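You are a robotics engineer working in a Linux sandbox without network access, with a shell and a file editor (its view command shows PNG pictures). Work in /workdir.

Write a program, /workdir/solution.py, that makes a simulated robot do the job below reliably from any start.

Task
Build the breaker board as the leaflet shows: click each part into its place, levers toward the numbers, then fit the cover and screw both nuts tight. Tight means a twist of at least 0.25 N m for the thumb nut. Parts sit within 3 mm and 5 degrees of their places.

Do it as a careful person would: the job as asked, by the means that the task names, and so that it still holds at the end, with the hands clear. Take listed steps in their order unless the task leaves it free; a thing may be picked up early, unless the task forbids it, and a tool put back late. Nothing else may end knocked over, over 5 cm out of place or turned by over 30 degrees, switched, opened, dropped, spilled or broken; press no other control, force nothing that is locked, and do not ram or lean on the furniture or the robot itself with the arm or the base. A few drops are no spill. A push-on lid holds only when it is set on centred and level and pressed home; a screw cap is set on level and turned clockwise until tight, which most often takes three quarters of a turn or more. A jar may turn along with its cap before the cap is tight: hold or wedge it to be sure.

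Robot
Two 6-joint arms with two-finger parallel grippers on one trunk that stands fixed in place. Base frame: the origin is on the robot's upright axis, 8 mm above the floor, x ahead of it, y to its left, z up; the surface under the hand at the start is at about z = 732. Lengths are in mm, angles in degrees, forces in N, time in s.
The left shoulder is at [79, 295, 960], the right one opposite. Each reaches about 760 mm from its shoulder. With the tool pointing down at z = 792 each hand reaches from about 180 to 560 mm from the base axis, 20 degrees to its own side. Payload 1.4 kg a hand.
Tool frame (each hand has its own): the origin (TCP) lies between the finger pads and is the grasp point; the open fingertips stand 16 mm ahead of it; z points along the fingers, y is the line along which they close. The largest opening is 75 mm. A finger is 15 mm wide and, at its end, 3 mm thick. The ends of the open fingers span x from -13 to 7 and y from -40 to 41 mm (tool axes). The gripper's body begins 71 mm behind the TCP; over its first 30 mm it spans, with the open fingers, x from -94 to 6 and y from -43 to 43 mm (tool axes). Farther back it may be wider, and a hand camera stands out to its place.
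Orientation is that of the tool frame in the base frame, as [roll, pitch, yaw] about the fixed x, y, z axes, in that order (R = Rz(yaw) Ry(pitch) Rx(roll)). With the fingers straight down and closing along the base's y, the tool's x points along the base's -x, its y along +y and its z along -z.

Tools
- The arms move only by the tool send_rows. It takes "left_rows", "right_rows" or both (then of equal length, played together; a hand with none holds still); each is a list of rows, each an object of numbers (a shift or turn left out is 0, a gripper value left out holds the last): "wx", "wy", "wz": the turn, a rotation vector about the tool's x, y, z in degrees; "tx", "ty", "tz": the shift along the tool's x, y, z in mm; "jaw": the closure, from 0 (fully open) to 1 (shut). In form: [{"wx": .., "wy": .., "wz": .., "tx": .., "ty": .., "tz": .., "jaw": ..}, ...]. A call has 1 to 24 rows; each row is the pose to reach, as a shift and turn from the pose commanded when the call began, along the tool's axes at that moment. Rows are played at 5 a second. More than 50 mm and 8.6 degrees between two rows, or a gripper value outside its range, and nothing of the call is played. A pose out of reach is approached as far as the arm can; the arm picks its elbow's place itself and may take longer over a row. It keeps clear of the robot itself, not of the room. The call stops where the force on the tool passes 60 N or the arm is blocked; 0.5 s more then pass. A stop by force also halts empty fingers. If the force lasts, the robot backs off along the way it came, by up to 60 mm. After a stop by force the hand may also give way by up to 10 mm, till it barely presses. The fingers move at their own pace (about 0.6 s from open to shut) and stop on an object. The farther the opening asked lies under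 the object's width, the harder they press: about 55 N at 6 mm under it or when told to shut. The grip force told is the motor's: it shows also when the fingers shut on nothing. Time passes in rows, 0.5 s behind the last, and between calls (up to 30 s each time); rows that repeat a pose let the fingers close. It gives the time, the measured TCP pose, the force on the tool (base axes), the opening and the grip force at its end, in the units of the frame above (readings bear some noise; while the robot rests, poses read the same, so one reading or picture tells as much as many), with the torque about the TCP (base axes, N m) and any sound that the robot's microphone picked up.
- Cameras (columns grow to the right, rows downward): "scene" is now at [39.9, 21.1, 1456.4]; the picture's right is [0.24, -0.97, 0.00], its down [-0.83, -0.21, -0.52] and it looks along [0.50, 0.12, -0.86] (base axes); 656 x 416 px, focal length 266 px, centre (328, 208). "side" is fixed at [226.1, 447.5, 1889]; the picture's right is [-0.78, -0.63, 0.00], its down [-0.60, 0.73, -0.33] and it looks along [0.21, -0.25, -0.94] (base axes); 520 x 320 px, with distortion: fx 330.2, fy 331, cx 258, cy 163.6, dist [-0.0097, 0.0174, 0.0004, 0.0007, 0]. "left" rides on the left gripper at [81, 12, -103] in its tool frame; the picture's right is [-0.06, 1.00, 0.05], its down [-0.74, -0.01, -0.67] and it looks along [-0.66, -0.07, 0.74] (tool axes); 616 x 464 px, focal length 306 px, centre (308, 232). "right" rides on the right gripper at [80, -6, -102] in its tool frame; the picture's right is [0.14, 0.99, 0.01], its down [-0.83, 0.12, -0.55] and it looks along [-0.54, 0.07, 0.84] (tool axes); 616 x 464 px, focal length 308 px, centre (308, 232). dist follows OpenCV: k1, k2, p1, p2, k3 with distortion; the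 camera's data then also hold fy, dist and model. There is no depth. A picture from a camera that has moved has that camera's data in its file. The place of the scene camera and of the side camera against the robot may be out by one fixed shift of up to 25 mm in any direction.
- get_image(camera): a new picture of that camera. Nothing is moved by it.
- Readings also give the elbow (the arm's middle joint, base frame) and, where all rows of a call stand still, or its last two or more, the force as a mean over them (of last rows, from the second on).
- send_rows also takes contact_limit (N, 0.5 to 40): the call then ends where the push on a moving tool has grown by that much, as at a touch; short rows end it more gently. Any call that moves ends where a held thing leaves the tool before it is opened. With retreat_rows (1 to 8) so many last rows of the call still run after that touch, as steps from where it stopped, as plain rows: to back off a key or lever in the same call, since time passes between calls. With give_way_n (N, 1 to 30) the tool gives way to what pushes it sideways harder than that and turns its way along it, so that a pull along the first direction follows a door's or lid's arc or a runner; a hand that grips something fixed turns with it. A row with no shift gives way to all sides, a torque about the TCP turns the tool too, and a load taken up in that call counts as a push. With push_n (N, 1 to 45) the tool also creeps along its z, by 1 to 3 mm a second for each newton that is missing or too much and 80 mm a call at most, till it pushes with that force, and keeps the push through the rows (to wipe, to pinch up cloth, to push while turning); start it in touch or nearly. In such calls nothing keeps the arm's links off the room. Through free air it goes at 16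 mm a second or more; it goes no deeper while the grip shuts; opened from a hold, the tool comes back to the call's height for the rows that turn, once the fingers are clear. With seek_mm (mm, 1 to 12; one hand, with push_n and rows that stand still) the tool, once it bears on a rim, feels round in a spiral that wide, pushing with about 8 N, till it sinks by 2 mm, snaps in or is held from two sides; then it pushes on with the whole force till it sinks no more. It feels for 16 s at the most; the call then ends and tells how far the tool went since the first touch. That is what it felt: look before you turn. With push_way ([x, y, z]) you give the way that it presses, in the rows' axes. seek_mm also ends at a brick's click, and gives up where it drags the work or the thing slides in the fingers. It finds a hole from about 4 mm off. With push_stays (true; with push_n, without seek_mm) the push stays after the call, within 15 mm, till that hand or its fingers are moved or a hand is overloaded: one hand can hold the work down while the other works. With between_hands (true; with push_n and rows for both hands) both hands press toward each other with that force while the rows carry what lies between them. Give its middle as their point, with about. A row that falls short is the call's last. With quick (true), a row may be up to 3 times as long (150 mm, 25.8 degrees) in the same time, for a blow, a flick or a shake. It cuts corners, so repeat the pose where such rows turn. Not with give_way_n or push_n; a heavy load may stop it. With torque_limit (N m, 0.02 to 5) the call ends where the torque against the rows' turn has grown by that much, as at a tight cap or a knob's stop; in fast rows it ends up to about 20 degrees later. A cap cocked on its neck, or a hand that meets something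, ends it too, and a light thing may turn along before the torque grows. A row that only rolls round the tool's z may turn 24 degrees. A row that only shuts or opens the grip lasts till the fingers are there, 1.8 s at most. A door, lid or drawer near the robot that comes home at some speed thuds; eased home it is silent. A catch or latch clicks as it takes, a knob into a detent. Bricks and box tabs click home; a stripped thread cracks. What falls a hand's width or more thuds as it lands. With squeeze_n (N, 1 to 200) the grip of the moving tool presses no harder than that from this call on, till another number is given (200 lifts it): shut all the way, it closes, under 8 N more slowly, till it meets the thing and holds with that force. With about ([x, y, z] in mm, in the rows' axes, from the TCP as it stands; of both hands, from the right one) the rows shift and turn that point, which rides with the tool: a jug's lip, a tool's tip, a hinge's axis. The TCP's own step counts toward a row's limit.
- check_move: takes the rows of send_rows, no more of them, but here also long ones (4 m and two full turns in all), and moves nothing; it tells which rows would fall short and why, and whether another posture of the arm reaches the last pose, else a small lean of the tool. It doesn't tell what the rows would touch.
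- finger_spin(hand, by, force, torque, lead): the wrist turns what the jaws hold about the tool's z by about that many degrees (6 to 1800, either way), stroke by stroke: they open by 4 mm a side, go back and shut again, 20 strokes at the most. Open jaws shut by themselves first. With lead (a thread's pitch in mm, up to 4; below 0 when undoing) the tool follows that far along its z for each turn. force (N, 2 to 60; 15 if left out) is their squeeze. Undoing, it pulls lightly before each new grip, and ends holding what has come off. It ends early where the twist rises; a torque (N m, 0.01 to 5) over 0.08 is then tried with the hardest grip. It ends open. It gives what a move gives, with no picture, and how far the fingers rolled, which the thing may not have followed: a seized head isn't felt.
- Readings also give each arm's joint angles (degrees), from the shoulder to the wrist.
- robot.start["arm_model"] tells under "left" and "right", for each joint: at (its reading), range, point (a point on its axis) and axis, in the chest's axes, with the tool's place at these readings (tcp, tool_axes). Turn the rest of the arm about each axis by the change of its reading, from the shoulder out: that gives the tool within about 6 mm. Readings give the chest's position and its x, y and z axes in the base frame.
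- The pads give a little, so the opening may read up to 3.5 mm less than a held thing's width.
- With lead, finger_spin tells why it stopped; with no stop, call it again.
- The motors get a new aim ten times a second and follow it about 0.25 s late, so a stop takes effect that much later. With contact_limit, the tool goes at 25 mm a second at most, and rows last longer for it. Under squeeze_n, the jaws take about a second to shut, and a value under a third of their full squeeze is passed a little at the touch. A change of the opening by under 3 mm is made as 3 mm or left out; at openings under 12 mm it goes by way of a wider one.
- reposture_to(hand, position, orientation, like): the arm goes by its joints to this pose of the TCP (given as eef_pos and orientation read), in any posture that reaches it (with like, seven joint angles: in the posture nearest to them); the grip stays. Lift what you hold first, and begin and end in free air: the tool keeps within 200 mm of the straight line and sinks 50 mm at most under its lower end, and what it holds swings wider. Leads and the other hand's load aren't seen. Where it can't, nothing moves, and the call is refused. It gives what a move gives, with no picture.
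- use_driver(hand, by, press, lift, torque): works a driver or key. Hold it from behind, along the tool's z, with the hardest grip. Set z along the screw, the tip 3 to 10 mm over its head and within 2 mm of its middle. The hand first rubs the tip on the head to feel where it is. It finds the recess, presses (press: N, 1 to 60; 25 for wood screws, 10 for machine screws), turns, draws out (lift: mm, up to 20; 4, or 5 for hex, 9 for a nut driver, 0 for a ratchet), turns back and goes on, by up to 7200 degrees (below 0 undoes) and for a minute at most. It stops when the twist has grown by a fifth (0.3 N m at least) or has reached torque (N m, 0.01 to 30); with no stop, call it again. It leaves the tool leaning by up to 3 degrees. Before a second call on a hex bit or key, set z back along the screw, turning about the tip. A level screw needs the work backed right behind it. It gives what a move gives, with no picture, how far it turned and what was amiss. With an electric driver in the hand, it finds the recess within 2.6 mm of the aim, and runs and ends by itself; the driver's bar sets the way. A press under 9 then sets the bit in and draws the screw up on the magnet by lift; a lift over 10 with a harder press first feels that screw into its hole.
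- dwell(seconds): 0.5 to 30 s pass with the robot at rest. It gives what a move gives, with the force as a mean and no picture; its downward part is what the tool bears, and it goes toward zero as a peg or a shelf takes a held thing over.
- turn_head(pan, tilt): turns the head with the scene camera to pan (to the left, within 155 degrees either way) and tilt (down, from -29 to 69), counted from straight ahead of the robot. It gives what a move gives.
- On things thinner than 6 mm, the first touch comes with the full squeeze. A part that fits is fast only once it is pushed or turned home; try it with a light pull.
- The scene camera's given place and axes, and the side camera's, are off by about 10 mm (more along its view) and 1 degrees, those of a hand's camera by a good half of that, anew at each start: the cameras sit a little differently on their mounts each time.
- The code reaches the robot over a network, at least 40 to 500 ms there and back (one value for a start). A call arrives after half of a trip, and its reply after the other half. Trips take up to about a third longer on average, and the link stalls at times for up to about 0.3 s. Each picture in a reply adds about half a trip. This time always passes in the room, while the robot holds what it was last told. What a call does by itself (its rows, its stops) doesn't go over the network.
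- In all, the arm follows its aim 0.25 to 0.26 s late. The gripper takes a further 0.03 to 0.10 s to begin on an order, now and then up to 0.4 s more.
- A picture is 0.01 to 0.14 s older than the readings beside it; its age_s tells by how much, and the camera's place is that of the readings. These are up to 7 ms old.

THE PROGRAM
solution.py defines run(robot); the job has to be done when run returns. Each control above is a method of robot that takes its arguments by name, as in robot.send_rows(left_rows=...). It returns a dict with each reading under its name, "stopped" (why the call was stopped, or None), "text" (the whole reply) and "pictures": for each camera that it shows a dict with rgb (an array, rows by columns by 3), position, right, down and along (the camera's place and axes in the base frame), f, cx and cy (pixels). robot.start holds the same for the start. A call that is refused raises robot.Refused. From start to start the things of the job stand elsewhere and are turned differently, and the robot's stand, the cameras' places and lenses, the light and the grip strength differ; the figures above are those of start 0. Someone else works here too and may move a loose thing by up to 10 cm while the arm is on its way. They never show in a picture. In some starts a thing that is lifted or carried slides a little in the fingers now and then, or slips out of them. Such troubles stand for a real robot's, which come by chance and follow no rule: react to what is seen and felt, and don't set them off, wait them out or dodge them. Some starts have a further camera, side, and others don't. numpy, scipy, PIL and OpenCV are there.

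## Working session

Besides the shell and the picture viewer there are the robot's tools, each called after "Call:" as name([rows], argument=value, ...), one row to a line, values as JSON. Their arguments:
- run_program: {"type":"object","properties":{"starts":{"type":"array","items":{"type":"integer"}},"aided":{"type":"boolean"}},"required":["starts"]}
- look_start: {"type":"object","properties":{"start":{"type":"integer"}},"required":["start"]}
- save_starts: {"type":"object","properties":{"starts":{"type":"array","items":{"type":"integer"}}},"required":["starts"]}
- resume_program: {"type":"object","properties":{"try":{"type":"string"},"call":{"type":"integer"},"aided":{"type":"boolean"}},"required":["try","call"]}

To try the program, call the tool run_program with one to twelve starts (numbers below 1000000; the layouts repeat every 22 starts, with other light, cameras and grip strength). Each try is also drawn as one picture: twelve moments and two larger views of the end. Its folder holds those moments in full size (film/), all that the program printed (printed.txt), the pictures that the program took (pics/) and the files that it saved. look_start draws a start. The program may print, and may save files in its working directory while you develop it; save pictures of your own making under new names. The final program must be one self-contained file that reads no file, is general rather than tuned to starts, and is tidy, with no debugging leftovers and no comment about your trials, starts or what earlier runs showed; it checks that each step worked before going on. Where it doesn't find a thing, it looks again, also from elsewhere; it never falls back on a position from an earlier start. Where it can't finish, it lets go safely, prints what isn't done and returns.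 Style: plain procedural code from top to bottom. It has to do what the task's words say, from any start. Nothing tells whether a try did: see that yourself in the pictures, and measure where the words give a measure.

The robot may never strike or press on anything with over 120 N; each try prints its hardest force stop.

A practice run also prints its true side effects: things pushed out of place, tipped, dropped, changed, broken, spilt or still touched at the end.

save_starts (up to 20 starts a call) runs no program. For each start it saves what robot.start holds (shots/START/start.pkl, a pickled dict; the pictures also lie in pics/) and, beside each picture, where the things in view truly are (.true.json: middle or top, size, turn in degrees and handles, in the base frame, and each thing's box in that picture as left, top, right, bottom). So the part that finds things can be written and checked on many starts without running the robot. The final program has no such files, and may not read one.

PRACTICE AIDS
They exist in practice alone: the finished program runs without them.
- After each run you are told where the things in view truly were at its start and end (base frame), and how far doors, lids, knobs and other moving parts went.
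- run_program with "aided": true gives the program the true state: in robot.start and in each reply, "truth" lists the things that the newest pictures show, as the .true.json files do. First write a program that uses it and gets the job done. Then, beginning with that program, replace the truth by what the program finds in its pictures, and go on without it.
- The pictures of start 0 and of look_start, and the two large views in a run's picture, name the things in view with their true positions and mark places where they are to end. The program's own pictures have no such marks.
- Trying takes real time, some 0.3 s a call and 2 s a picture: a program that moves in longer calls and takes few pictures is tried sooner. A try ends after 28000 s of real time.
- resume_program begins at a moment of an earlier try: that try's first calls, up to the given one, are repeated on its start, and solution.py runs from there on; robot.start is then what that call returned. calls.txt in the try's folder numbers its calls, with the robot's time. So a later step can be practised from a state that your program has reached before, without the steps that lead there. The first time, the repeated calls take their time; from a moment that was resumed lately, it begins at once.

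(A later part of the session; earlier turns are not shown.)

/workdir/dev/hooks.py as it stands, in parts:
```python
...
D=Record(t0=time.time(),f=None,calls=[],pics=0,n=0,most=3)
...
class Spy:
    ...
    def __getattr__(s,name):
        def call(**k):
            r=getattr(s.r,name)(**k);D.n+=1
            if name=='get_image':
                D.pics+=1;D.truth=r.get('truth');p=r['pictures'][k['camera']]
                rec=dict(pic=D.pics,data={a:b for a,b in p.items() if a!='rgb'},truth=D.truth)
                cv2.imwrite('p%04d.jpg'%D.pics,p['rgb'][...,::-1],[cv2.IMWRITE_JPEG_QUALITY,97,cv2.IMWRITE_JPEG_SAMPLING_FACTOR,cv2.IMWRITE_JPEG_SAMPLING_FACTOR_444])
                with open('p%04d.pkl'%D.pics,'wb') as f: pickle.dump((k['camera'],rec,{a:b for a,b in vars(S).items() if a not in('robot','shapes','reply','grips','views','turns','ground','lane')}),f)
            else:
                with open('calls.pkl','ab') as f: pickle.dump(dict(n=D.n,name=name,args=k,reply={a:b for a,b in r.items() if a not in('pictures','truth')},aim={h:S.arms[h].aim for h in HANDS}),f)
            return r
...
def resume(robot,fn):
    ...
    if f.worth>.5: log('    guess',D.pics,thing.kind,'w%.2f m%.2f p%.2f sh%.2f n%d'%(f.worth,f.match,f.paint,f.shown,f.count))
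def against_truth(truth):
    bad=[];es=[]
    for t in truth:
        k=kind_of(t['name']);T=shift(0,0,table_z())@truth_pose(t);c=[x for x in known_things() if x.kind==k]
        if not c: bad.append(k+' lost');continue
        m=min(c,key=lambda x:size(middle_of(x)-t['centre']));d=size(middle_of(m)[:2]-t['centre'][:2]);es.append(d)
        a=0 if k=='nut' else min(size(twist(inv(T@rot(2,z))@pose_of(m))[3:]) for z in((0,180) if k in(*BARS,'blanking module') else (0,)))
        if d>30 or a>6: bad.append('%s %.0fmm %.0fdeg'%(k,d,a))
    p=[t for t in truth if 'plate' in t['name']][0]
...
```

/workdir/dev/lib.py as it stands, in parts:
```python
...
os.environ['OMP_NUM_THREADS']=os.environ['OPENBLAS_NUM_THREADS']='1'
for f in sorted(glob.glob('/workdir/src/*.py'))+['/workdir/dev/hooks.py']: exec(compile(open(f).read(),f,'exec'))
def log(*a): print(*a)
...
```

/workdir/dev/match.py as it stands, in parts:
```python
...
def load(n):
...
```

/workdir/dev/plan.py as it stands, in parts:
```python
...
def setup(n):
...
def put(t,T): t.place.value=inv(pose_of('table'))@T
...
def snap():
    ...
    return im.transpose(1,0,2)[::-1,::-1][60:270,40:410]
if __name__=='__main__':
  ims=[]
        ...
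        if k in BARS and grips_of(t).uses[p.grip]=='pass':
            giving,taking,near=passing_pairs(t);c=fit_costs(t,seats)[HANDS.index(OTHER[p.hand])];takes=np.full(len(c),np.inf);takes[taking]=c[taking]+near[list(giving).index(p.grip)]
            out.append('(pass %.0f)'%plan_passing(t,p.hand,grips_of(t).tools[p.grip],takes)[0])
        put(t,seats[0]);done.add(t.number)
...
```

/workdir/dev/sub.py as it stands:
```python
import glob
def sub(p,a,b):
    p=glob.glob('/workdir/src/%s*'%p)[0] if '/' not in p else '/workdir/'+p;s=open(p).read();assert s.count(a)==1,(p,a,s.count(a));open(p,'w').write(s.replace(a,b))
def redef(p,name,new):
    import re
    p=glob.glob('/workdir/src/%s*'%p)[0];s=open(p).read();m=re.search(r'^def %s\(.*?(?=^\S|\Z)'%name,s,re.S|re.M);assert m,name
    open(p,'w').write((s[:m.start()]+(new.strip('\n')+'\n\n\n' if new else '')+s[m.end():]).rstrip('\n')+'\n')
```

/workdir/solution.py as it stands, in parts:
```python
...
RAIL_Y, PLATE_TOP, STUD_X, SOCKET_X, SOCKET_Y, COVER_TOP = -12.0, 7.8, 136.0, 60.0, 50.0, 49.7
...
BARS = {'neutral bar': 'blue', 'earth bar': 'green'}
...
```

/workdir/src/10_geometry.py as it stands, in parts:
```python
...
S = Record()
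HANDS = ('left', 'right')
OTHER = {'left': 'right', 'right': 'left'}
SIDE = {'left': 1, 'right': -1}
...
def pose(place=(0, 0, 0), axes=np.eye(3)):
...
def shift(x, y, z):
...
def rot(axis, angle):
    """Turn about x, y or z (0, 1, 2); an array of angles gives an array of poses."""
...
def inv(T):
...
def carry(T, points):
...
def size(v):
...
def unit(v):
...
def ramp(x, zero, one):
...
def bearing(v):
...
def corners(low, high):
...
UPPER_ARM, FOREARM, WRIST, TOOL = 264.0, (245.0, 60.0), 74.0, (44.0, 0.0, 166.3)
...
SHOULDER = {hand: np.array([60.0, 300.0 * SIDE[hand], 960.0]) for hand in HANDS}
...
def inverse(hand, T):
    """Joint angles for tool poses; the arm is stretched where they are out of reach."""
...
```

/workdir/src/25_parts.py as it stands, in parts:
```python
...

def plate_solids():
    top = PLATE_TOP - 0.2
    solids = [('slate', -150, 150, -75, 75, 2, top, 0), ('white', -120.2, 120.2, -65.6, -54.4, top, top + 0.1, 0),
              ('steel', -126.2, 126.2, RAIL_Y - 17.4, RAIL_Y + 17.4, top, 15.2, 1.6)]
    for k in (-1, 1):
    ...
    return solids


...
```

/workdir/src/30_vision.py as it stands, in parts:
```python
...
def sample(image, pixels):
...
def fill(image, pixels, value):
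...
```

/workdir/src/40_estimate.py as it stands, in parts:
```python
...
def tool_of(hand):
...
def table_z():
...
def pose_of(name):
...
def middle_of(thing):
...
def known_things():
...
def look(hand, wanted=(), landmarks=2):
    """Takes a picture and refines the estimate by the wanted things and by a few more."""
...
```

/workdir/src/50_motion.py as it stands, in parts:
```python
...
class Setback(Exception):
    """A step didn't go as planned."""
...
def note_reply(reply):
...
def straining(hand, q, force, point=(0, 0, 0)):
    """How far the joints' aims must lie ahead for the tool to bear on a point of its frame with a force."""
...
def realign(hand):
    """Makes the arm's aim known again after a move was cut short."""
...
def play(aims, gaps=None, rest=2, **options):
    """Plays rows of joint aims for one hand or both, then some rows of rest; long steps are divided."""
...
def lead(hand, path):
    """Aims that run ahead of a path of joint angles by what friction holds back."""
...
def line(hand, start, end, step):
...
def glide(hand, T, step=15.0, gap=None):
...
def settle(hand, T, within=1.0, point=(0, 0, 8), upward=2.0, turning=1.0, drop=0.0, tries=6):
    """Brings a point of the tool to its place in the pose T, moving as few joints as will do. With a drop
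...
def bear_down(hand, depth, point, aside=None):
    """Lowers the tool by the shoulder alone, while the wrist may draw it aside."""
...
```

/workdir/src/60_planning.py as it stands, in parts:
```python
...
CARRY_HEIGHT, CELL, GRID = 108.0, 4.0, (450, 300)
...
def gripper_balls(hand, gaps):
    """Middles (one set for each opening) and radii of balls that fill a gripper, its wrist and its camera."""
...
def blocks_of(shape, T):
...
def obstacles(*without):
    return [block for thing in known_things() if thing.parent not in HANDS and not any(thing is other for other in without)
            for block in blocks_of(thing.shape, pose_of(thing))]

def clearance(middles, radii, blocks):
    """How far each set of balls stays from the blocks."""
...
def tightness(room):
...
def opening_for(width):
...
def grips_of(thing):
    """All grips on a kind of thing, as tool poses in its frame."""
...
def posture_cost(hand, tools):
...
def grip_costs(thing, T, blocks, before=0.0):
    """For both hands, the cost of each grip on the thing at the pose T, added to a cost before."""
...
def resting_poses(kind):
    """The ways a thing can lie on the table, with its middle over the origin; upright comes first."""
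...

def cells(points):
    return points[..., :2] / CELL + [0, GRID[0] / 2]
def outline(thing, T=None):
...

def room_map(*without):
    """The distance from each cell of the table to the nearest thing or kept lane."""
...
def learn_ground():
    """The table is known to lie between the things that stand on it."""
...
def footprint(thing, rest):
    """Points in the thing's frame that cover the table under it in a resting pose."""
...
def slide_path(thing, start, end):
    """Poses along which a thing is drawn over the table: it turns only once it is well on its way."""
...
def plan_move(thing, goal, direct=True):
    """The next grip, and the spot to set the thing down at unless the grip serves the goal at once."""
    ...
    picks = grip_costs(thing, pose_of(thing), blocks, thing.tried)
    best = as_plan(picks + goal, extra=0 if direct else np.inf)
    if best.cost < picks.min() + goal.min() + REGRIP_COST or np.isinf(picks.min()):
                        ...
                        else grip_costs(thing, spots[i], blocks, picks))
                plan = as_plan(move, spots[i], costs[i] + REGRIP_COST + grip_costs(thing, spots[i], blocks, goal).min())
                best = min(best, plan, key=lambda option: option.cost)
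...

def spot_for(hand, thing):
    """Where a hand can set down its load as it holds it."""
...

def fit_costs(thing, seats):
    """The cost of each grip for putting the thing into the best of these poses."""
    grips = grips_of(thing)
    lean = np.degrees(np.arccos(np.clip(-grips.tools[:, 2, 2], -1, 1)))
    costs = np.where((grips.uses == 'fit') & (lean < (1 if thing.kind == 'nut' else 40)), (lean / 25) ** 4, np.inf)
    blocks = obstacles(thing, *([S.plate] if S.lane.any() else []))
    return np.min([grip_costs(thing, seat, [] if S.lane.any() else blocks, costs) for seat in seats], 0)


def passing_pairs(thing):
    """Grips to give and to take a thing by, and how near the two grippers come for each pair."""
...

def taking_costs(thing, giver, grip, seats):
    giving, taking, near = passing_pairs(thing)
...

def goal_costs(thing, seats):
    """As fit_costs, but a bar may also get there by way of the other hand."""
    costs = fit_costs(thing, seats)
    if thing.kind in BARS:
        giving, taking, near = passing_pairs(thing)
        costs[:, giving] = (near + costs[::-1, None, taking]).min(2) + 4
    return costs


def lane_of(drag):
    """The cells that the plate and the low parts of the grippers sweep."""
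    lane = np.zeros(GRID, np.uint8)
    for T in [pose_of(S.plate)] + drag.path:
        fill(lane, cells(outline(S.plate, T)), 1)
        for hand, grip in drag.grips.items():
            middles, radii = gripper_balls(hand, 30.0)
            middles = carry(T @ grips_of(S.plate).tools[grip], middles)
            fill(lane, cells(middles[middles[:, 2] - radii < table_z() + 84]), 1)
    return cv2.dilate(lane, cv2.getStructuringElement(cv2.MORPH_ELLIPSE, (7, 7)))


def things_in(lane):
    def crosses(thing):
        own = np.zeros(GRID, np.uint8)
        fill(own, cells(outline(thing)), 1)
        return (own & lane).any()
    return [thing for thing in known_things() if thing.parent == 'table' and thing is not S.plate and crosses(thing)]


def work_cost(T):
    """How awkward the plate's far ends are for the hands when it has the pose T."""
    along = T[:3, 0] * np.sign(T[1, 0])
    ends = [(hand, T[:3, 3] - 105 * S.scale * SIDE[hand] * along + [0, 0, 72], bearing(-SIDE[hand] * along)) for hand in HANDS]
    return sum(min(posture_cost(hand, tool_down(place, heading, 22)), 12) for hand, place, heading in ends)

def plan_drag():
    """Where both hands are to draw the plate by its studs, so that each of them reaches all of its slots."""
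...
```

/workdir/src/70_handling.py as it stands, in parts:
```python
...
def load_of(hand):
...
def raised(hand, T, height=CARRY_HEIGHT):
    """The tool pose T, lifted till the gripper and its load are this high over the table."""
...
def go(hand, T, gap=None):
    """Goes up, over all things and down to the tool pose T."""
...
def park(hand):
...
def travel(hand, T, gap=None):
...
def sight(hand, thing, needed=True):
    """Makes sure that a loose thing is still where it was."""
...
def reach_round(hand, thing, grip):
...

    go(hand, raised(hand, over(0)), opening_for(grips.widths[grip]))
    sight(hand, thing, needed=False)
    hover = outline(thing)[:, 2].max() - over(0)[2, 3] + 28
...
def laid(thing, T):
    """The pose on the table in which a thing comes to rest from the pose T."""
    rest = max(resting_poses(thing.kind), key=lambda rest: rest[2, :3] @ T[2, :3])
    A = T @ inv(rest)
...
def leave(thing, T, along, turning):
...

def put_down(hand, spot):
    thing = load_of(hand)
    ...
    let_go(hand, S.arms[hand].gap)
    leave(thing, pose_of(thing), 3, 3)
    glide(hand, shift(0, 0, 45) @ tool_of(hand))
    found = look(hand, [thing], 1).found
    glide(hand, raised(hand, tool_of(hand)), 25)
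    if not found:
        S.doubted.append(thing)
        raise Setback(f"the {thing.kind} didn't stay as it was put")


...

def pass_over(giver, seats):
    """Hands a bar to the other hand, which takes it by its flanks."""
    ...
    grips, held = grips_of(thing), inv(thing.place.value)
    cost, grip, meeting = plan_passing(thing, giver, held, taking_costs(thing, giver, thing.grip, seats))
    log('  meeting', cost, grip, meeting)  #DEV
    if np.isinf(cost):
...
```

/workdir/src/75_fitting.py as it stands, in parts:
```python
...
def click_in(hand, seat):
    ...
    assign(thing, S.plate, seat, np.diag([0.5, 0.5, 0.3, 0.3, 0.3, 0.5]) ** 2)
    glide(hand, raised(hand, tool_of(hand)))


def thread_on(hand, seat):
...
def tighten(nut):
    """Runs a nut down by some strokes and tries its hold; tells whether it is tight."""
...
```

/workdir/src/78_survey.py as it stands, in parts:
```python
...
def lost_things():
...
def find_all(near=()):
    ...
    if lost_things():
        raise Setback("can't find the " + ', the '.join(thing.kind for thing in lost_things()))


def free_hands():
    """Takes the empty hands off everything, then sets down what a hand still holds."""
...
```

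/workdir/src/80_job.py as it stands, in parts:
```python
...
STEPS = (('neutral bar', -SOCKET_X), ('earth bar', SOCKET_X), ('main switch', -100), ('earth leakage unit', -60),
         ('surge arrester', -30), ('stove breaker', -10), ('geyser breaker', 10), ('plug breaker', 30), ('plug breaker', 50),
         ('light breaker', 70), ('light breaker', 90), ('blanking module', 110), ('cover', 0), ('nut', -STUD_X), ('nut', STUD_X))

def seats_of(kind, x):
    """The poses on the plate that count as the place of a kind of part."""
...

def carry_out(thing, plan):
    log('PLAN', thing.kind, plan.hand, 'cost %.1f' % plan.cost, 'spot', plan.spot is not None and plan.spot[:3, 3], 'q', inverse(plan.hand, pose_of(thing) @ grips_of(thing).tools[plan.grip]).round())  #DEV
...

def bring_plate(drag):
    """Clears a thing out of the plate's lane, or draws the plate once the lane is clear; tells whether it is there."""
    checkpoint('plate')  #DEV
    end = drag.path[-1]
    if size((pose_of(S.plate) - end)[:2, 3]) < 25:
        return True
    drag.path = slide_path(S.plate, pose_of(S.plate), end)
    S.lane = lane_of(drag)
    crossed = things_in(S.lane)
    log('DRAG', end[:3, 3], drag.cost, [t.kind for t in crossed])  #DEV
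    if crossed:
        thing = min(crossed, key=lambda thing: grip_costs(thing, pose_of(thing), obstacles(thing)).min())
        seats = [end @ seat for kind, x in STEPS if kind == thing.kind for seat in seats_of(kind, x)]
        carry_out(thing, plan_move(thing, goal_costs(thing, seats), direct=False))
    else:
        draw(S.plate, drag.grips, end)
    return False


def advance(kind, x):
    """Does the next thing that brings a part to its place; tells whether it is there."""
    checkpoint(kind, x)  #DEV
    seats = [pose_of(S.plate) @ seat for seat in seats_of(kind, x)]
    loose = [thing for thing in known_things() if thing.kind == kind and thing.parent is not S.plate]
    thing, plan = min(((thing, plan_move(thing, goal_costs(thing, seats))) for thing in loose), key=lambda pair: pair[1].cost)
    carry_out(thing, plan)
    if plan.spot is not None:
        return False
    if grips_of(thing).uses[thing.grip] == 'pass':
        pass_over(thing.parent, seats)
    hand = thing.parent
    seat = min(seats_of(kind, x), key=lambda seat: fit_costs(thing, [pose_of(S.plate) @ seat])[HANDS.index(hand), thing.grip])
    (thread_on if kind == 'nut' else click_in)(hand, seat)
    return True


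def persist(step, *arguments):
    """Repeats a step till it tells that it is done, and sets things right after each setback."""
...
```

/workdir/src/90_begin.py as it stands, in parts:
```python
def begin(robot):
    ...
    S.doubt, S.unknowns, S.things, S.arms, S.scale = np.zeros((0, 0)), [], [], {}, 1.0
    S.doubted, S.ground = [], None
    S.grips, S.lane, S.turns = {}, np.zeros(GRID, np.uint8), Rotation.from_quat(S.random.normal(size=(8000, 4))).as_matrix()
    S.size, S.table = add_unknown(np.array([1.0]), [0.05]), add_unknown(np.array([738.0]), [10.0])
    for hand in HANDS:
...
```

View /workdir/v/a.png

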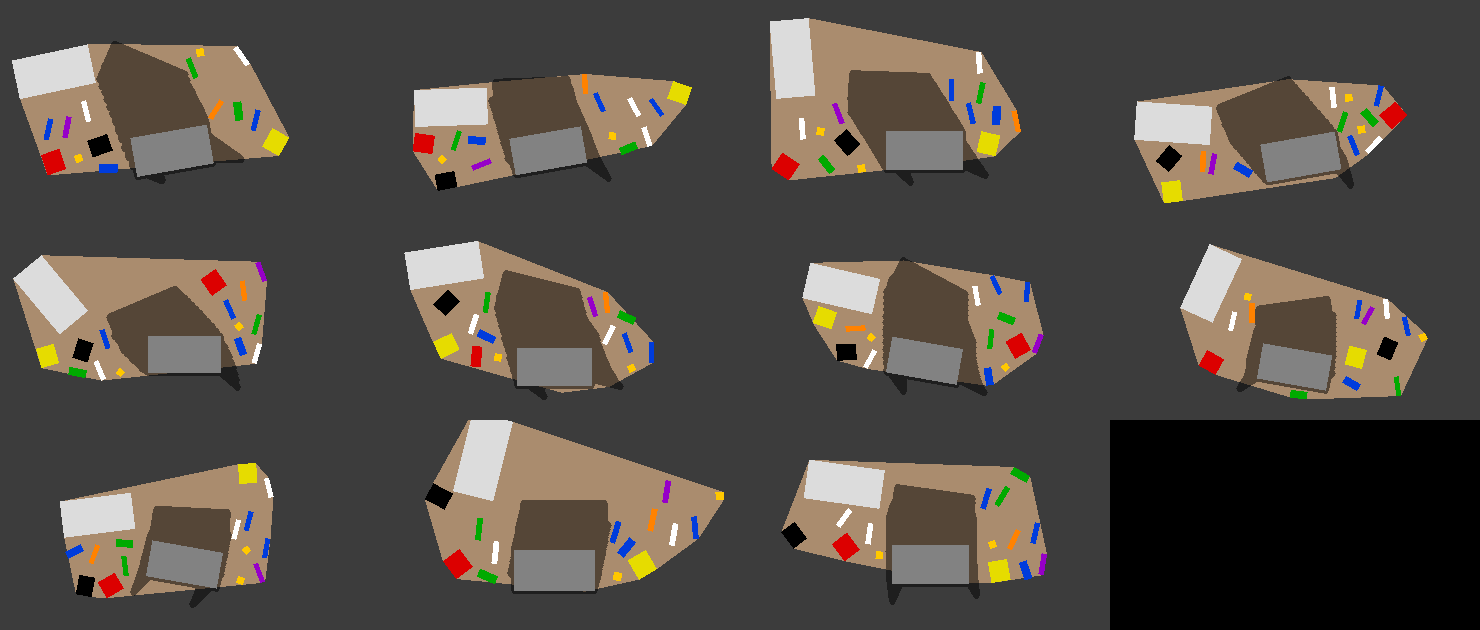

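```bash
cd /workdir && python3 - <<'E'
exec(open('dev/sub.py').read())
redef('60','as_plan','''
def as_plan(thing, costs, spot=None, extra=0.0):
    side, grip = np.unravel_index(costs.argmin(), costs.shape)
    return Record(thing=thing, hand=HANDS[side], grip=grip, spot=spot, cost=costs.min() + extra)
''')
sub('60','as_plan(picks + goal','as_plan(thing, picks + goal')
sub('60','as_plan(move,','as_plan(thing, move,')
sub('60','''def spot_for(''','''def plan_rake(thing, without):
    """A way to draw a thing along under the shut fingertips, to where it can be gripped."""
    T, blocks, room = pose_of(thing), obstacles(thing, *without), room_map(thing, *without, lane=0)
    tops = [np.r_[middle_of(thing)[:2], outline(thing)[:, 2].max()]]
    if thing.kind == 'cover':
        tops = carry(T, corners((-135, -45, COVER_TOP), (135, 30, COVER_TOP)) * S.scale)
    under, moves = carry(T, footprint(thing, rest_of(thing, T))), []
    for way in (far * rot(2, angle)[:3, 0] for far in (45, 80, 120, 170) for angle in range(0, 360, 20)):
        path = cells(under + np.linspace(way * 20 / size(way), way, 8)[:, None])
        if sample(room, path).min() > 10 and sample(S.ground, path)[-1].mean() > 8:
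            moves.append((grip_costs(thing, pose(way) @ T, blocks).min() + size(way) / 50, way))
    best = Record(cost=np.inf)
    for hand in HANDS:
        tools, tips = S.turns[S.turns[:, 2, 2] < -0.4], corners((-5.8, -2.9, 16), (7, 2.9, 16))
        tips = tips[carry(tools, tips)[..., 2].argmin(1)]
        tools[:, :3, 3] = min(tops, key=lambda top: size(top - SHOULDER[hand])) - carry(tools, tips[:, None])[:, 0]
        middles, radii = gripper_balls(hand, 0.0)
        balls, radii = carry(tools, middles[radii > 5]), radii[radii > 5]
        start = posture_cost(hand, tools) + tightness((balls[..., 2] - radii).min(1) - table_z() - 5) + 3 * tools[:, 2, 2] + 3
        start += tightness(clearance(balls, radii, blocks + blocks_of(thing.shape, T)))
        live = np.argsort(start)[:80]
        for cost, way in sorted(moves, key=lambda move: move[0])[:12]:
            costs = cost + start[live] + np.max([posture_cost(hand, pose(part * way) @ tools[live]) + tightness(
                clearance(balls[live] + part * way, radii, blocks)) for part in (0.33, 0.67, 1)], 0)
            if costs.min() < best.cost:
                i = live[costs.argmin()]
                best = Record(thing=thing, hand=hand, grip=None, hold=inv(T) @ tools[i], tip=tips[i], way=way, cost=costs.min())
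    return best


def spot_for(''')
redef('60','room_map','''
def room_map(*without, lane=1):
    """The distance from each cell of the table to the nearest thing or to the lane that is kept free."""
    free = 1 - lane * S.lane
    for thing in known_things():
        if thing.parent not in HANDS and thing not in without:
            fill(free, cells(outline(thing)), 0)
    return cv2.distanceTransform(free, cv2.DIST_L2, 5) * CELL
''')
sub('60','not any(thing is other for other in without)','thing not in without')
sub('60','''def cells(''','''def rest_of(thing, T):
    return max(resting_poses(thing.kind), key=lambda rest: rest[2, :3] @ T[2, :3])


def cells(''')
sub('70','rest = max(resting_poses(thing.kind), key=lambda rest: rest[2, :3] @ T[2, :3])','rest = rest_of(thing, T)')
redef('60','fit_costs','''
def fit_costs(thing, seats):
    """The cost of each grip for putting the thing into the best of these seats, with the plate at its station."""
    grips = grips_of(thing)
    lean = np.degrees(np.arccos(np.clip(-grips.tools[:, 2, 2], -1, 1)))
    costs = np.where((grips.uses == 'fit') & (lean < 40), (lean / 25) ** 4, np.inf)
    board = [(S.plate.shape, S.station)] + [(part.shape, S.station @ part.place.value) for part in S.things if part.parent is S.plate]
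    blocks = [block for shape, T in board for block in blocks_of(shape, T)]
    return np.min([grip_costs(thing, S.station @ seat, blocks, costs) for seat in seats], 0)
''')
redef('60','passing_pairs','''
def meeting_costs(hand, tool):
    """For each way to turn a thing where the hands meet, the cost of having this tool pose on it."""
    tools = shift(370, 0, table_z() + 175) @ S.turns @ tool
    wrist, costs = -tools[:, :3, :3] @ np.array(TOOL), np.full(len(tools), np.inf)
    apart = (wrist[:, 1] * SIDE[hand] > 50) & (wrist[:, 2] > -10)
    costs[apart] = posture_cost(hand, tools[apart]) + 0.3 * posture_cost(hand, tools[apart] @ shift(0, 0, -55))
    return costs + 8 * ramp(wrist[:, 1] * SIDE[hand], 120, 60) + 8 * ramp(wrist[:, 2], 70, -10)


def passing_pairs(thing):
    """Grips to give and to take a bar by; for each pair, how near the grippers come and what meeting costs each giver."""
    grips = grips_of(thing)
    if S.pairs is None:
        giving = np.flatnonzero((grips.uses == 'pass') & (grips.tools[:, 1, 2] * grips.tools[:, 1, 3] < -5))
        taking = np.flatnonzero((grips.uses == 'fit') & (grips.tools[:, 2, 2] < -0.85))
        middles, radii = gripper_balls('left', opening_for(grips.widths) + 6)
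        balls = carry(grips.tools, middles)
        room = np.array([[(cdist(balls[a], balls[b]) - radii - radii[:, None]).min() for b in taking] for a in giving])
        meeting = []
        for giver in HANDS:
            takes = np.array([meeting_costs(OTHER[giver], tool) for tool in grips.tools[taking]])
            meeting.append([(takes + meeting_costs(giver, tool)).min(1) for tool in grips.tools[giving]])
        S.pairs = giving, taking, tightness(room), np.array(meeting)
    return S.pairs
''')
redef('60','taking_costs','')
redef('60','plan_passing','''
def plan_passing(thing, seats):
    """The cost, the other hand's grip and the pose of a bar that is to change hands."""
    giving, taking, near, _ = passing_pairs(thing)
    taker = OTHER[thing.parent]
    takes = fit_costs(thing, seats)[HANDS.index(taker), taking] + near[list(giving).index(thing.grip)]
    costs = np.array([meeting_costs(taker, tool) for tool in grips_of(thing).tools[taking]])
    costs += takes[:, None] + meeting_costs(thing.parent, inv(thing.place.value))
    grip, way = np.unravel_index(costs.argmin(), costs.shape)
    return costs.min(), taking[grip], shift(370, 0, table_z() + 175) @ S.turns[way]
''')
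redef('60','goal_costs','''
def goal_costs(thing, seats):
    """As fit_costs, but a bar may also get there by way of the other hand."""
    costs = fit_costs(thing, seats)
    if thing.kind in BARS:
        giving, taking, near, meeting = passing_pairs(thing)
        costs[:, giving] = (near + 0.5 * meeting + costs[::-1, None, taking]).min(2) + 2
    return costs


def plan_next(thing, seats, direct=True, waiting=()):
    """The next move on a thing's way to a seat. Where no grip gets at it, it is raked, or a neighbour goes first."""
    best, middle = plan_move(thing, goal_costs(thing, seats), direct), middle_of(thing)[:2]
    least = np.inf if np.isinf(best.cost) else grip_costs(thing, pose_of(thing), obstacles(thing), thing.tried).min()
    if least < 14:
        return best
    way = np.linspace(middle, middle + 130 * unit(SHOULDER[HANDS[int(middle[1] < 0)]][:2] - middle), 8)
    others = [other for other in known_things() if other.parent == 'table' and other not in (thing, S.plate, *waiting)]
    others.sort(key=lambda other: cdist(way, carry(pose_of(other), other.shape.edges[:, :3] * S.scale)[:, :2]).min())
    blocker = None
    for count in range(min(len(others), 3) + 1 if len(waiting) < 3 else 1):
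        extra = sum(30 if other.kind == 'cover' else 9 for other in others[:count])
        gripped = grip_costs(thing, pose_of(thing), obstacles(thing, *others[:count]), thing.tried).min() if count else np.inf
        rake = plan_rake(thing, others[:count]) if min(gripped, least - extra) > 14 else Record(cost=np.inf)
        if extra + min(gripped, rake.cost + 8) < least:
            least = extra + min(gripped, rake.cost + 8)
            best, blocker = (best, others[count - 1]) if count else (rake, None)
    if blocker:
        lane = S.lane
        S.lane = cv2.line(lane.copy(), *(tuple(cell) for cell in cells(way[::7]).astype(int).tolist()), 1, int(130 / CELL))
        aside = plan_next(blocker, seats_of(blocker.kind), False, (thing, *waiting))
        S.lane, best = lane, aside if np.isfinite(aside.cost) else best
    return best
''')
sub('70','''    cost, grip, meeting = plan_passing(thing, giver, held, taking_costs(thing, giver, thing.grip, seats))
    log('  meeting', cost, grip, meeting)  #DEV''','''    cost, grip, meeting = plan_passing(thing, seats)
    log('  meeting', cost, grip)  #DEV''')
sub('70','''def pass_over(''','''def rake(hand, thing, hold, tip, way):
    """Draws a thing along under the shut fingertips."""
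    def over(height):
        return shift(0, 0, height) @ pose_of(thing) @ hold

    travel(hand, raised(hand, over(0)), 75)
    sight(hand, thing, needed=False)
    glide(hand, over(55))
    sight(hand, thing)
    glide(hand, over(14), 8, 0)
    look(hand, [thing], 0)
    settle(hand, over(0), 2, tip, upward=5, turning=4, drop=12, tries=4)
    bear_down(hand, tool_of(hand)[2, 3] - over(0)[2, 3] + 6, tip)
    path = line(hand, tool_of(hand), pose(way) @ tool_of(hand), 8)
    forces = [(0, 0, -2.5), (0, 0, -5)] + [2 * unit(way) - (0, 0, 5)] * len(path)
    path = [S.arms[hand].q] * 2 + path
    leave(thing, pose(way) @ pose_of(thing), 10, 12)
    play({hand: [aim + straining(hand, q, force, tip) for aim, q, force in zip(lead(hand, path), path, forces)]})
    withdraw(hand, thing, 75)


def pass_over(''')
sub('70','''    leave(thing, pose_of(thing), 3, 3)
    glide(hand, shift(0, 0, 45) @ tool_of(hand))
    found = look(hand, [thing], 1).found
    glide(hand, raised(hand, tool_of(hand)), 25)
    if not found:
        S.doubted.append(thing)
        raise Setback(f"the {thing.kind} didn't stay as it was put")
''','''    leave(thing, pose_of(thing), 3, 3)
    withdraw(hand, thing)
''')
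sub('70','''def put_down(''','''def withdraw(hand, thing, gap=None):
    """Lifts the hand off a thing and sees how it was left."""
    glide(hand, shift(0, 0, 45) @ tool_of(hand))
    found = gap is None and look(hand, [thing], 1).found
    glide(hand, raised(hand, tool_of(hand)), 25, gap)
    if not found:
        sight(hand, thing)


def put_down(''')
s=open('src/80_job.py').read()
steps=s[s.index('STEPS ='):s.index('def seats_of')]
sub('80',steps,'\n');redef('80','seats_of','')
sub('25','''

def plate_solids''',steps+'''def seats_of(kind, only=None):
    """The poses on the plate that count as the place of a kind of part."""
    y = 0 if kind == 'cover' else SOCKET_Y if kind in BARS else RAIL_Y
    step = 30 if kind == 'nut' else 180 if kind in BARS or kind == 'blanking module' else 360
    return [pose(np.multiply((x, y, PLATE_TOP + COVER_TOP * (kind == 'nut')), S.scale)) @ rot(2, angle)
            for name, x in STEPS if name == kind and only in (None, x) for angle in range(0, 360, step)]


def plate_solids''')
redef('80','carry_out','''
def carry_out(plan):
    """Makes the planned move; tells whether it ends with the thing in a hand."""
    log('PLAN', describe(plan))  #DEV
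    if np.isinf(plan.cost):
        raise Setback(f'no hand can get at the {plan.thing.kind}')
    if plan.grip is None:
        rake(plan.hand, plan.thing, plan.hold, plan.tip, plan.way)
    elif plan.thing.kind == 'cover' and plan.spot is not None:
        draw(plan.thing, {plan.hand: plan.grip}, plan.spot)
    else:
        pick(plan.hand, plan.thing, plan.grip)
        if plan.spot is not None:
            put_down(plan.hand, plan.spot)
    return plan.thing.parent in HANDS
''')
redef('80','bring_plate','''
def bring_plate(drag):
    """Clears a thing out of the plate's lane, or draws the plate once the lane is clear; tells whether it is there."""
    checkpoint('plate')  #DEV
    S.station = drag.path[-1]
    if size((pose_of(S.plate) - S.station)[:2, 3]) < 25:
        S.lane = np.zeros(GRID, np.uint8)
        return True
    drag.path = slide_path(S.plate, pose_of(S.plate), S.station)
    S.lane = lane_of(drag)
    crossed = things_in(S.lane)
    log('DRAG', S.station[:3, 3], drag.cost, [t.kind for t in crossed])  #DEV
    for thing in sorted(crossed, key=lambda thing: grip_costs(thing, pose_of(thing), obstacles(thing)).min()):
        plan = plan_next(thing, seats_of(thing.kind), direct=False)
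        if np.isfinite(plan.cost):
            return carry_out(plan)
    draw(S.plate, drag.grips, S.station)
    return False
''')
redef('80','advance','''
def advance(kind, x):
    """Does the next thing that brings a part to its place; tells whether it is there."""
    checkpoint(kind, x)  #DEV
    S.station, seats = pose_of(S.plate), seats_of(kind, x)
    loose = [thing for thing in known_things() if thing.kind == kind and thing.parent is not S.plate]
    plan = min((plan_next(thing, seats) for thing in loose), key=lambda plan: plan.cost)
    if not carry_out(plan):
        return False
    thing = plan.thing
    if grips_of(thing).uses[thing.grip] == 'pass':
        pass_over(thing.parent, seats)
    seat = min(seats, key=lambda seat: fit_costs(thing, [seat])[HANDS.index(thing.parent), thing.grip])
    (thread_on if kind == 'nut' else click_in)(thing.parent, seat)
    return True
''')
sub('90','''    S.doubted, S.ground = [], None
    S.grips, S.lane, S.turns = {}, np.zeros(GRID, np.uint8), Rotation.from_quat(S.random.normal(size=(8000, 4))).as_matrix()
''','''    S.doubted, S.ground, S.grips, S.pairs, S.lane = [], None, {}, None, np.zeros(GRID, np.uint8)
    S.turns = np.array([pose(axes=axes) for axes in Rotation.from_quat(S.random.normal(size=(6000, 4))).as_matrix()])
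''')
open('dev/hooks.py','a').write('''def describe(p):
    t=p.thing;n=t.kind[:3]+t.kind[6:7]
    if np.isinf(p.cost): return n+':INF'
    T=pose_of(t)@(p.hold if p.grip is None else grips_of(t).tools[p.grip])
    return '%s%s%s%d:%.0f'%(n,'~' if p.grip is None else '>' if p.spot is not None else '!',p.hand[0],round(np.degrees(np.arccos(np.clip(-T[2,2],-1,1)))),p.cost)+(' q%s at%s to%s'%(inverse(p.hand,T).astype(int),middle_of(t)[:2].astype(int),p.way.round() if p.grip is None else p.spot is not None and p.spot[:2,3].astype(int)) if D.long else '')
D.long=True
''')
s=open('dev/plan.py').read()
open('dev/plan.py','w').write(s[:s.index("if __name__")]+'''OUT=[];D.long=False;D.most=0
def log(*a):
    if a[0]=='PLAN' and not('!' in a[1] and int(a[1].split(':')[1].split()[0])<10): OUT.append(a[1])
def checkpoint(*a): pass
def rake(hand,t,hold,tip,way): put(t,pose(way)@pose_of(t))
def draw(t,grips,end):
    put(t,end)
    if t is S.plate: OUT.append('|PLATE %s %.0f %s|'%(end[:2,3],bearing(end[:3,0]),[x.kind for x in things_in(S.lane)] or ''));ims.append(snap())
def pick(hand,t,grip): t.parent,t.grip,t.place.value=hand,grip,inv(grips_of(t).tools[grip])
def put_down(hand,spot): t=load_of(hand);t.parent='table';put(t,spot)
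def pass_over(giver,seats):
    t=load_of(giver);c,g,_=plan_passing(t,seats);OUT.append('(%.0f)'%c);pick(OTHER[giver],t,g)
def click_in(hand,seat): t=load_of(hand);t.parent,t.place.value=S.plate,seat
thread_on=click_in;ims=[]
def whole():
    try:
        persist(bring_plate,plan_drag())
        for k,x in STEPS: persist(advance,k,x)
    except Setback as e: OUT.append('FAIL '+str(e));ims.append(snap())
if __name__=='__main__':
  for n in map(int,sys.argv[2:]):
    setup(n);t0=time.time();OUT.clear();whole();print('%d:'%n,' '.join(OUT),'%.0fs'%(time.time()-t0),flush=True)
  ims+=[ims[0]*0]*(-len(ims)%4);cv2.imwrite(sys.argv[1],np.vstack([np.hstack(ims[i:i+4]) for i in range(0,len(ims),4)]))
''')
E
cat > dev/pl.sh <<'E'
(python3 dev/plan.py v/a.png 0 1 2 3 4 5 6 7 8 9 10 & python3 dev/plan.py v/b.png 11 12 13 14 15 16 17 18 19 20 21; wait) 2>&1 | sort -n | cut -c1-420
E
bash dev/pl.sh
```

```text
                                        ~~~~~^^
                      ~~~~~~~^^^^^^^^^^^^^
                     ^^^^^^^^^^^^^^^
           ~~~~~~~~~^^^^^^
       ~~~~^^^^^^^^^^^^
    except (Setback, S.robot.Refused) as setback:
    for k,x in STEPS: persist(advance,k,x)
    if not carry_out(plan):
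    if step(*arguments):
    raise Setback(f'no hand can get at the {plan.thing.kind}')
    setup(n);t0=time.time();OUT.clear();whole();print('%d:'%n,' '.join(OUT),'%.0fs'%(time.time()-t0),flush=True)
  File "/workdir/dev/plan.py", line 33, in whole
  File "/workdir/dev/plan.py", line 37, in <module>
  File "/workdir/src/80_job.py", line 45, in advance
  File "/workdir/src/80_job.py", line 63, in persist
  File "/workdir/src/80_job.py", line 65, in persist
  File "/workdir/src/80_job.py", line 8, in carry_out
0: nut>l0:8 plur>l45:12 neul>l15:25 |PLATE [355.  50.] -80 | neul!l8:13 (9) earb!r8:17 (14) maiw>l30:12 earl>r45:12 gey >r60:17 ligb>r60:18 blan>l0:20 blan>l38:12 cov>l52:20 nut~r62:13 nut!r30:16 13s
AttributeError: 'types.SimpleNamespace' object has no attribute 'Refused'
During handling of the above exception, another exception occurred:
Setback: no hand can get at the earth bar
Traceback (most recent call last):
Traceback (most recent call last):
1: sura>l8:8 nut>l7:10 earb>r0:23 |PLATE [355.  25.] -80 | neul!l15:12 (8) earb!r15:11 (7) maiw>l15:21 maiw>l38:13 earl>r30:40 earl>r38:15 stob>r45:14 gey >l8:9 plur!r7:12 ligb>r30:10 blan>l7:25 blan>l45:13 cov>l7:17 14s
2: nut>l0:8 earb>l0:17 neul>r22:20 nut>l38:12 |PLATE [355.   0.] -90 | (5) (4) maiw>l0:17 maiw>l45:10 earl>r23:17 gey >r38:11 plur>r52:11 ligb>r60:14 blan>l23:17 cov>l52:23 nut!l23:13 12s
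3: nut>r15:9 plur>r30:11 earb>r0:32 |PLATE [330. -25.] -80 | neul!l15:16 (16) earb!r0:15 (9) maiw>r23:27 maiw>l45:12 earl>l0:24 earl>l45:11 plur>r38:11 ligb>r38:11 blan>l8:24 blan>l38:15 cov>l15:16 nut!r15:11 nut!r23:13 13s
4: nut>l8:9 neul>l0:25 gey >r38:12 earb>r8:28 |PLATE [380.   0.] -90 | neul!l0:14 (11) earb!r0:15 (11) maiw>r45:31 maiw>l45:13 earl>l38:13 sura>r60:17 stob>r30:16 plur>r38:12 blan>l38:15 cov>l38:21 cov!l15:10 13s
5: nut>r7:8 earb>r15:27 maiw>l45:13 neul>l0:25 |PLATE [330.   0.] -90 | neul!r38:10 (4) earb!r45:13 (8) earl>l0:21 earl>l45:10 sura>r30:13 stob>r30:13 gey >l38:11 blan>l45:13 cov>l60:30 13s
6: stob>l15:10 nut>l8:11 nut>r0:9 earb>r0:26 |PLATE [355.   0.] -100 | neul!r0:13 (13) earb!r8:14 (9) maiw>r8:25 maiw>r45:13 earl>l45:19 plur>r52:12 plur>r52:12 ligb>r45:11 blan>l0:23 blan>l45:15 cov>l52:27 cov!l23:13 16s
11: nut>r0:8 nut>l8:9 earl>r45:15 neul>r22:24 earb>r22:44 |PLATE [405.   0.] -100 | neul!r22:11 (6) earb!r15:23 (17) maiw>l30:13 stob>r52:15 plur!r38:11 ligb>r52:14 blan>l8:24 blan>l30:16 cov>l45:24 cov!l23:13 12s
12: nut>l23:9 nut>r23:12 neul>l0:23 earb>l0:24 plur>r45:13 |PLATE [355.   0.] -90 | neul!l0:11 (8) earb!l0:12 (10) maiw>l0:20 maiw>l38:10 earl>r0:29 earl>l38:14 sura>r52:16 gey >r38:12 blan>l8:23 blan>l45:13 14s
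13: neul>l0:21 earb>l22:25 nut>r15:11 |PLATE [380.   0.] -90 | neul!l15:12 (8) earb!l15:11 (7) maiw>l38:13 earl>r38:18 plur>r38:10 sura>r52:16 stob>r30:13 ligb>r52:12 ligb>r52:12 blan>l0:24 blan>l45:15 cov>l30:19 nut!r23:16 nut!r0:10 13s
14: nut>r8:8 stob>l8:9 nut>l0:8 earb>r0:22 |PLATE [330.   0.] -80 | neul!r0:13 (13) earb!r15:12 (8) maiw>l15:20 maiw>l45:11 earl>r45:12 sura>r23:11 ligb>r38:12 blan>l38:15 cov>l38:19 nut!l8:10 12s
15: ligb>l8:9 nut>l15:10 neul>r0:20 |PLATE [330.  25.] -100 | (5) earb!r15:12 (11) maiw~r51:10 maiw>r30:31 maiw>l45:13 earl>l38:12 plur>r0:9 plur>r23:10 blan>l45:13 cov~l61:9 cov>l45:18 13s
16: nut>l30:11 stob>l23:11 nut>l30:14 ligb>r30:17 earb>l0:29 neul>r30:31 |PLATE [380.   0.] -80 | neul!r30:13 (6) earb!l38:12 (4) maiw>r45:14 earl>l45:13 plur>r52:12 blan>l8:22 blan>l30:15 cov>l52:26 cov!l23:11 nut!l30:16 15s
17: nut>r0:8 maiw>l45:35 |PLATE [355.  25.] -90 | neul>l0:30 neul!r22:14 (6) earb!r15:22 (19) maiw>l52:14 earl>l38:14 gey >r8:10 ligb>r45:11 blan>l45:29 blan>l45:14 cov>l30:18 nut~l59:9 nut!r23:17 nut>l38:22 19s
18: earb>l38:21 nut>r8:9 nut>l23:10 neul>r15:19 blan>l30:29 |PLATE [355. -25.] -100 | (4) (3) maiw>r0:27 maiw>r30:14 earl>l45:11 plur>r30:10 ligb>r45:11 ligb>l30:14 cov>l60:26 cov!l30:10 13s
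19: earb>l15:20 blan>l23:19 neul>l0:23 |PLATE [355.   0.] -90 | neul!l15:10 (6) (6) maiw>l30:12 earl>r8:26 earl>r45:12 sura>l30:10 gey >r38:15 ligb>r15:9 ligb>r38:11 cov>l52:20 nut~r54:8 nut!r30:16 16s
20: nut>l38:10 neul>l0:24 earb>l22:28 |PLATE [355. -25.] -100 | neul!l8:11 (6) earb!l15:13 (5) maiw>l15:29 maiw>l30:16 earl>r52:43 earl>r45:15 sura>r8:10 gey >r15:9 ligb>r38:10 blan>l23:17 cov>l52:28 cov!r30:10 nut!l30:14 17s
21: nut>r8:8 earb>l0:22 blan>r45:20 neul>l0:31 sura>r45:17 |PLATE [355.  50.] -80 | neul!l15:14 (10) earb!l15:13 (8) maiw>l0:21 maiw>l45:10 earl>r45:16 gey >r30:12 plur>l38:11 ligb>l23:10 ligb>r52:13 cov>l45:32 cov>l38:19 cov!l15:10 nut!l23:16 18s
```

```bash
cd /workdir && python3 - <<'E'
exec(open('dev/sub.py').read())
sub('60','''    """The cells that the plate and the low parts of the grippers sweep."""
    lane = np.zeros(GRID, np.uint8)
''','''    """The cells that the plate and the low parts of the grippers sweep, and those between it and the robot."""
    lane = np.zeros(GRID, np.uint8)
    fill(lane, cells(outline(S.plate, shift(-130, 0, 0) @ drag.path[-1])), 1)
''')
sub('78','''the '.join(thing.kind for thing in lost_things()))
''','''the '.join(thing.kind for thing in lost_things()))
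    return True
''')
sub('78','''        glide(hand, raised(hand, tool_of(hand)))
    for hand''','''        glide(hand, raised(hand, tool_of(hand)))
        realign(hand)
    for hand''')
sub('70','''    go(hand, raised(hand, over(0)), opening_for(grips.widths[grip]))
''','''    alike = np.abs((grips.tools - grips.tools[grip]) * [1, 1, 1, 0.03]).max((1, 2)) < 0.2
    thing.tried = thing.tried + 3 * np.outer(np.array(HANDS) == hand, alike)
    go(hand, raised(hand, over(0)), opening_for(grips.widths[grip]))
''')
sub('80','''            put_down(plan.hand, plan.spot)
''','''            put_down(plan.hand, plan.spot)
            plan.thing.tried = 0.0
''')
s=open('src/90_begin.py').read().rstrip('\n')
open('src/90_begin.py','w').write(s+'''


def build(undone):
    """Works through the leaflet and strikes each finished step off the list."""
    persist(find_all)
    against_truth(S.robot.start.get('truth'))  #DEV
    learn_ground()
    S.drag = plan_drag()
    persist(bring_plate)
    while undone:
        persist(advance, *undone[0])
        undone.pop(0)


def run(robot):
    robot = Spy(robot)  #DEV
    begin(robot)
    undone = list(STEPS)
    S.undone = undone  #DEV
    try:
        build(undone)
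    except (Setback, robot.Refused) as setback:
        print(f'Giving up: {setback}. Not done: {", ".join(kind for kind, _ in undone)}.')
    except Exception: log(traceback.format_exc()); print('CRASH'); return  #DEV
    for _ in range(3):
        with suppress(Setback, robot.Refused):
            free_hands()
            for hand in HANDS:
                park(hand)
            return
''')
sub('80','''def bring_plate(drag):''','def bring_plate():')
sub('80','''    S.station = drag.path[-1]
''','''    drag, S.station = S.drag, S.drag.path[-1]
''')
sub('80','''    loose = [thing''','''    for thing in known_things():
        if thing.kind == kind == 'nut' and thing.parent is S.plate and thing.place.value[0, 3] * x > 0:
            return tighten(thing)
    loose = [thing''')
sub('dev/plan.py','persist(bring_plate,plan_drag())','S.drag=plan_drag();persist(bring_plate)')
sub('dev/plan.py','thread_on=click_in;','thread_on=click_in;tighten=lambda t:True;')
sub('80','''(thing.parent, seat)
    return True''','''(thing.parent, seat)
    return kind != 'nut\'''')
sub('dev/hooks.py','''def against_truth(truth):
''','''def against_truth(truth):
    if not truth: return
''')
sub('dev/hooks.py',"'turns','ground','lane')","'turns','ground','lane','pairs','drag')")
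E
cat dev/build.py; python3 dev/plan.py v/a.png 7 8 9 10 2>&1 | tail -4
```

```text
import sys,glob,re
# build.py final | build.py <experiment file or ->
src=''.join(open(f).read().rstrip('\n')+'\n\n\n' for f in sorted(glob.glob('/workdir/src/*.py')))
if sys.argv[1]=='final': src=''.join(l for l in src.splitlines(True) if '#DEV' not in l).rstrip('\n')+'\n'
else: src+=open('/workdir/dev/hooks.py').read()+open(sys.argv[1]).read()
compile(src,'solution.py','exec');open('/workdir/solution.py','w').write(src);print(len(src.splitlines()),'lines')
7: blan>r23:23 neul>r0:22 earb~r24:4 earb>r0:24 |PLATE [330.   0.] -100 | neul!r0:12 (13) earb!r8:14 (9) maiw>l0:18 maiw>l45:10 earl>r30:13 gey >r7:10 plur>r30:11 blan>r38:13 cov>l45:27 cov!l0:10 nut!r23:16 nut>l45:25 nut!r8:11 15s
8: nut>r8:8 neul>l0:24 earb>r15:27 nut>l23:11 |PLATE [380.   0.] -100 | neul!l8:14 (9) earb!r15:14 (9) maiw>l15:33 maiw>l38:14 earl>r45:44 earl>l45:15 ligb>r52:14 blan>l38:15 cov>l38:21 cov!l23:11 17s
9: nut>r8:8 neul>l38:22 ligb>l38:12 earb>l15:18 |PLATE [355.   0.] -90 | (6) (4) maiw>l45:9 earl>r45:11 sura>r52:15 stob>r38:11 plur>r45:11 blan>l45:31 blan>l38:14 cov>l68:37 nut~r60:8 nut!r23:12 nut!r23:12 15s
10: neul>r0:24 nut>r23:9 |PLATE [380. -25.] 90 | neul!r0:13 (8) gey >r45:14 earb~r49:20 earb!r45:14 (3) maiw>l15:25 maiw>l30:15 earl>r30:14 plur>r52:13 blan>l38:24 blan>l38:12 cov>l52:21 16s
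```

```bash
cd /workdir && echo 'D.most=4' > dev/full.py && cat > dev/res.sh <<'E'
#!/bin/bash
# res.sh rundir call [extra python]: builds a solution that resumes the whole job from that checkpoint
cat > /tmp/res.py <<P
D.most=4
def begin(robot): resume(robot.r,'/workdir/runs/$1/cp$2.pkl');note_reply(robot.start)
def build(undone):
    undone[:]=pickle.load(open('/workdir/runs/$1/cp$2.pkl','rb'))[2]['undone']
    if len(undone)==len(STEPS): persist(bring_plate)
    while len(undone)>D.until: persist(advance,*undone[0]);undone.pop(0)
D.until=0
$3
P
python3 dev/build.py /tmp/res.py
E
chmod +x dev/res.sh
python3 dev/build.py dev/full.py
```

```text
2280 lines
```

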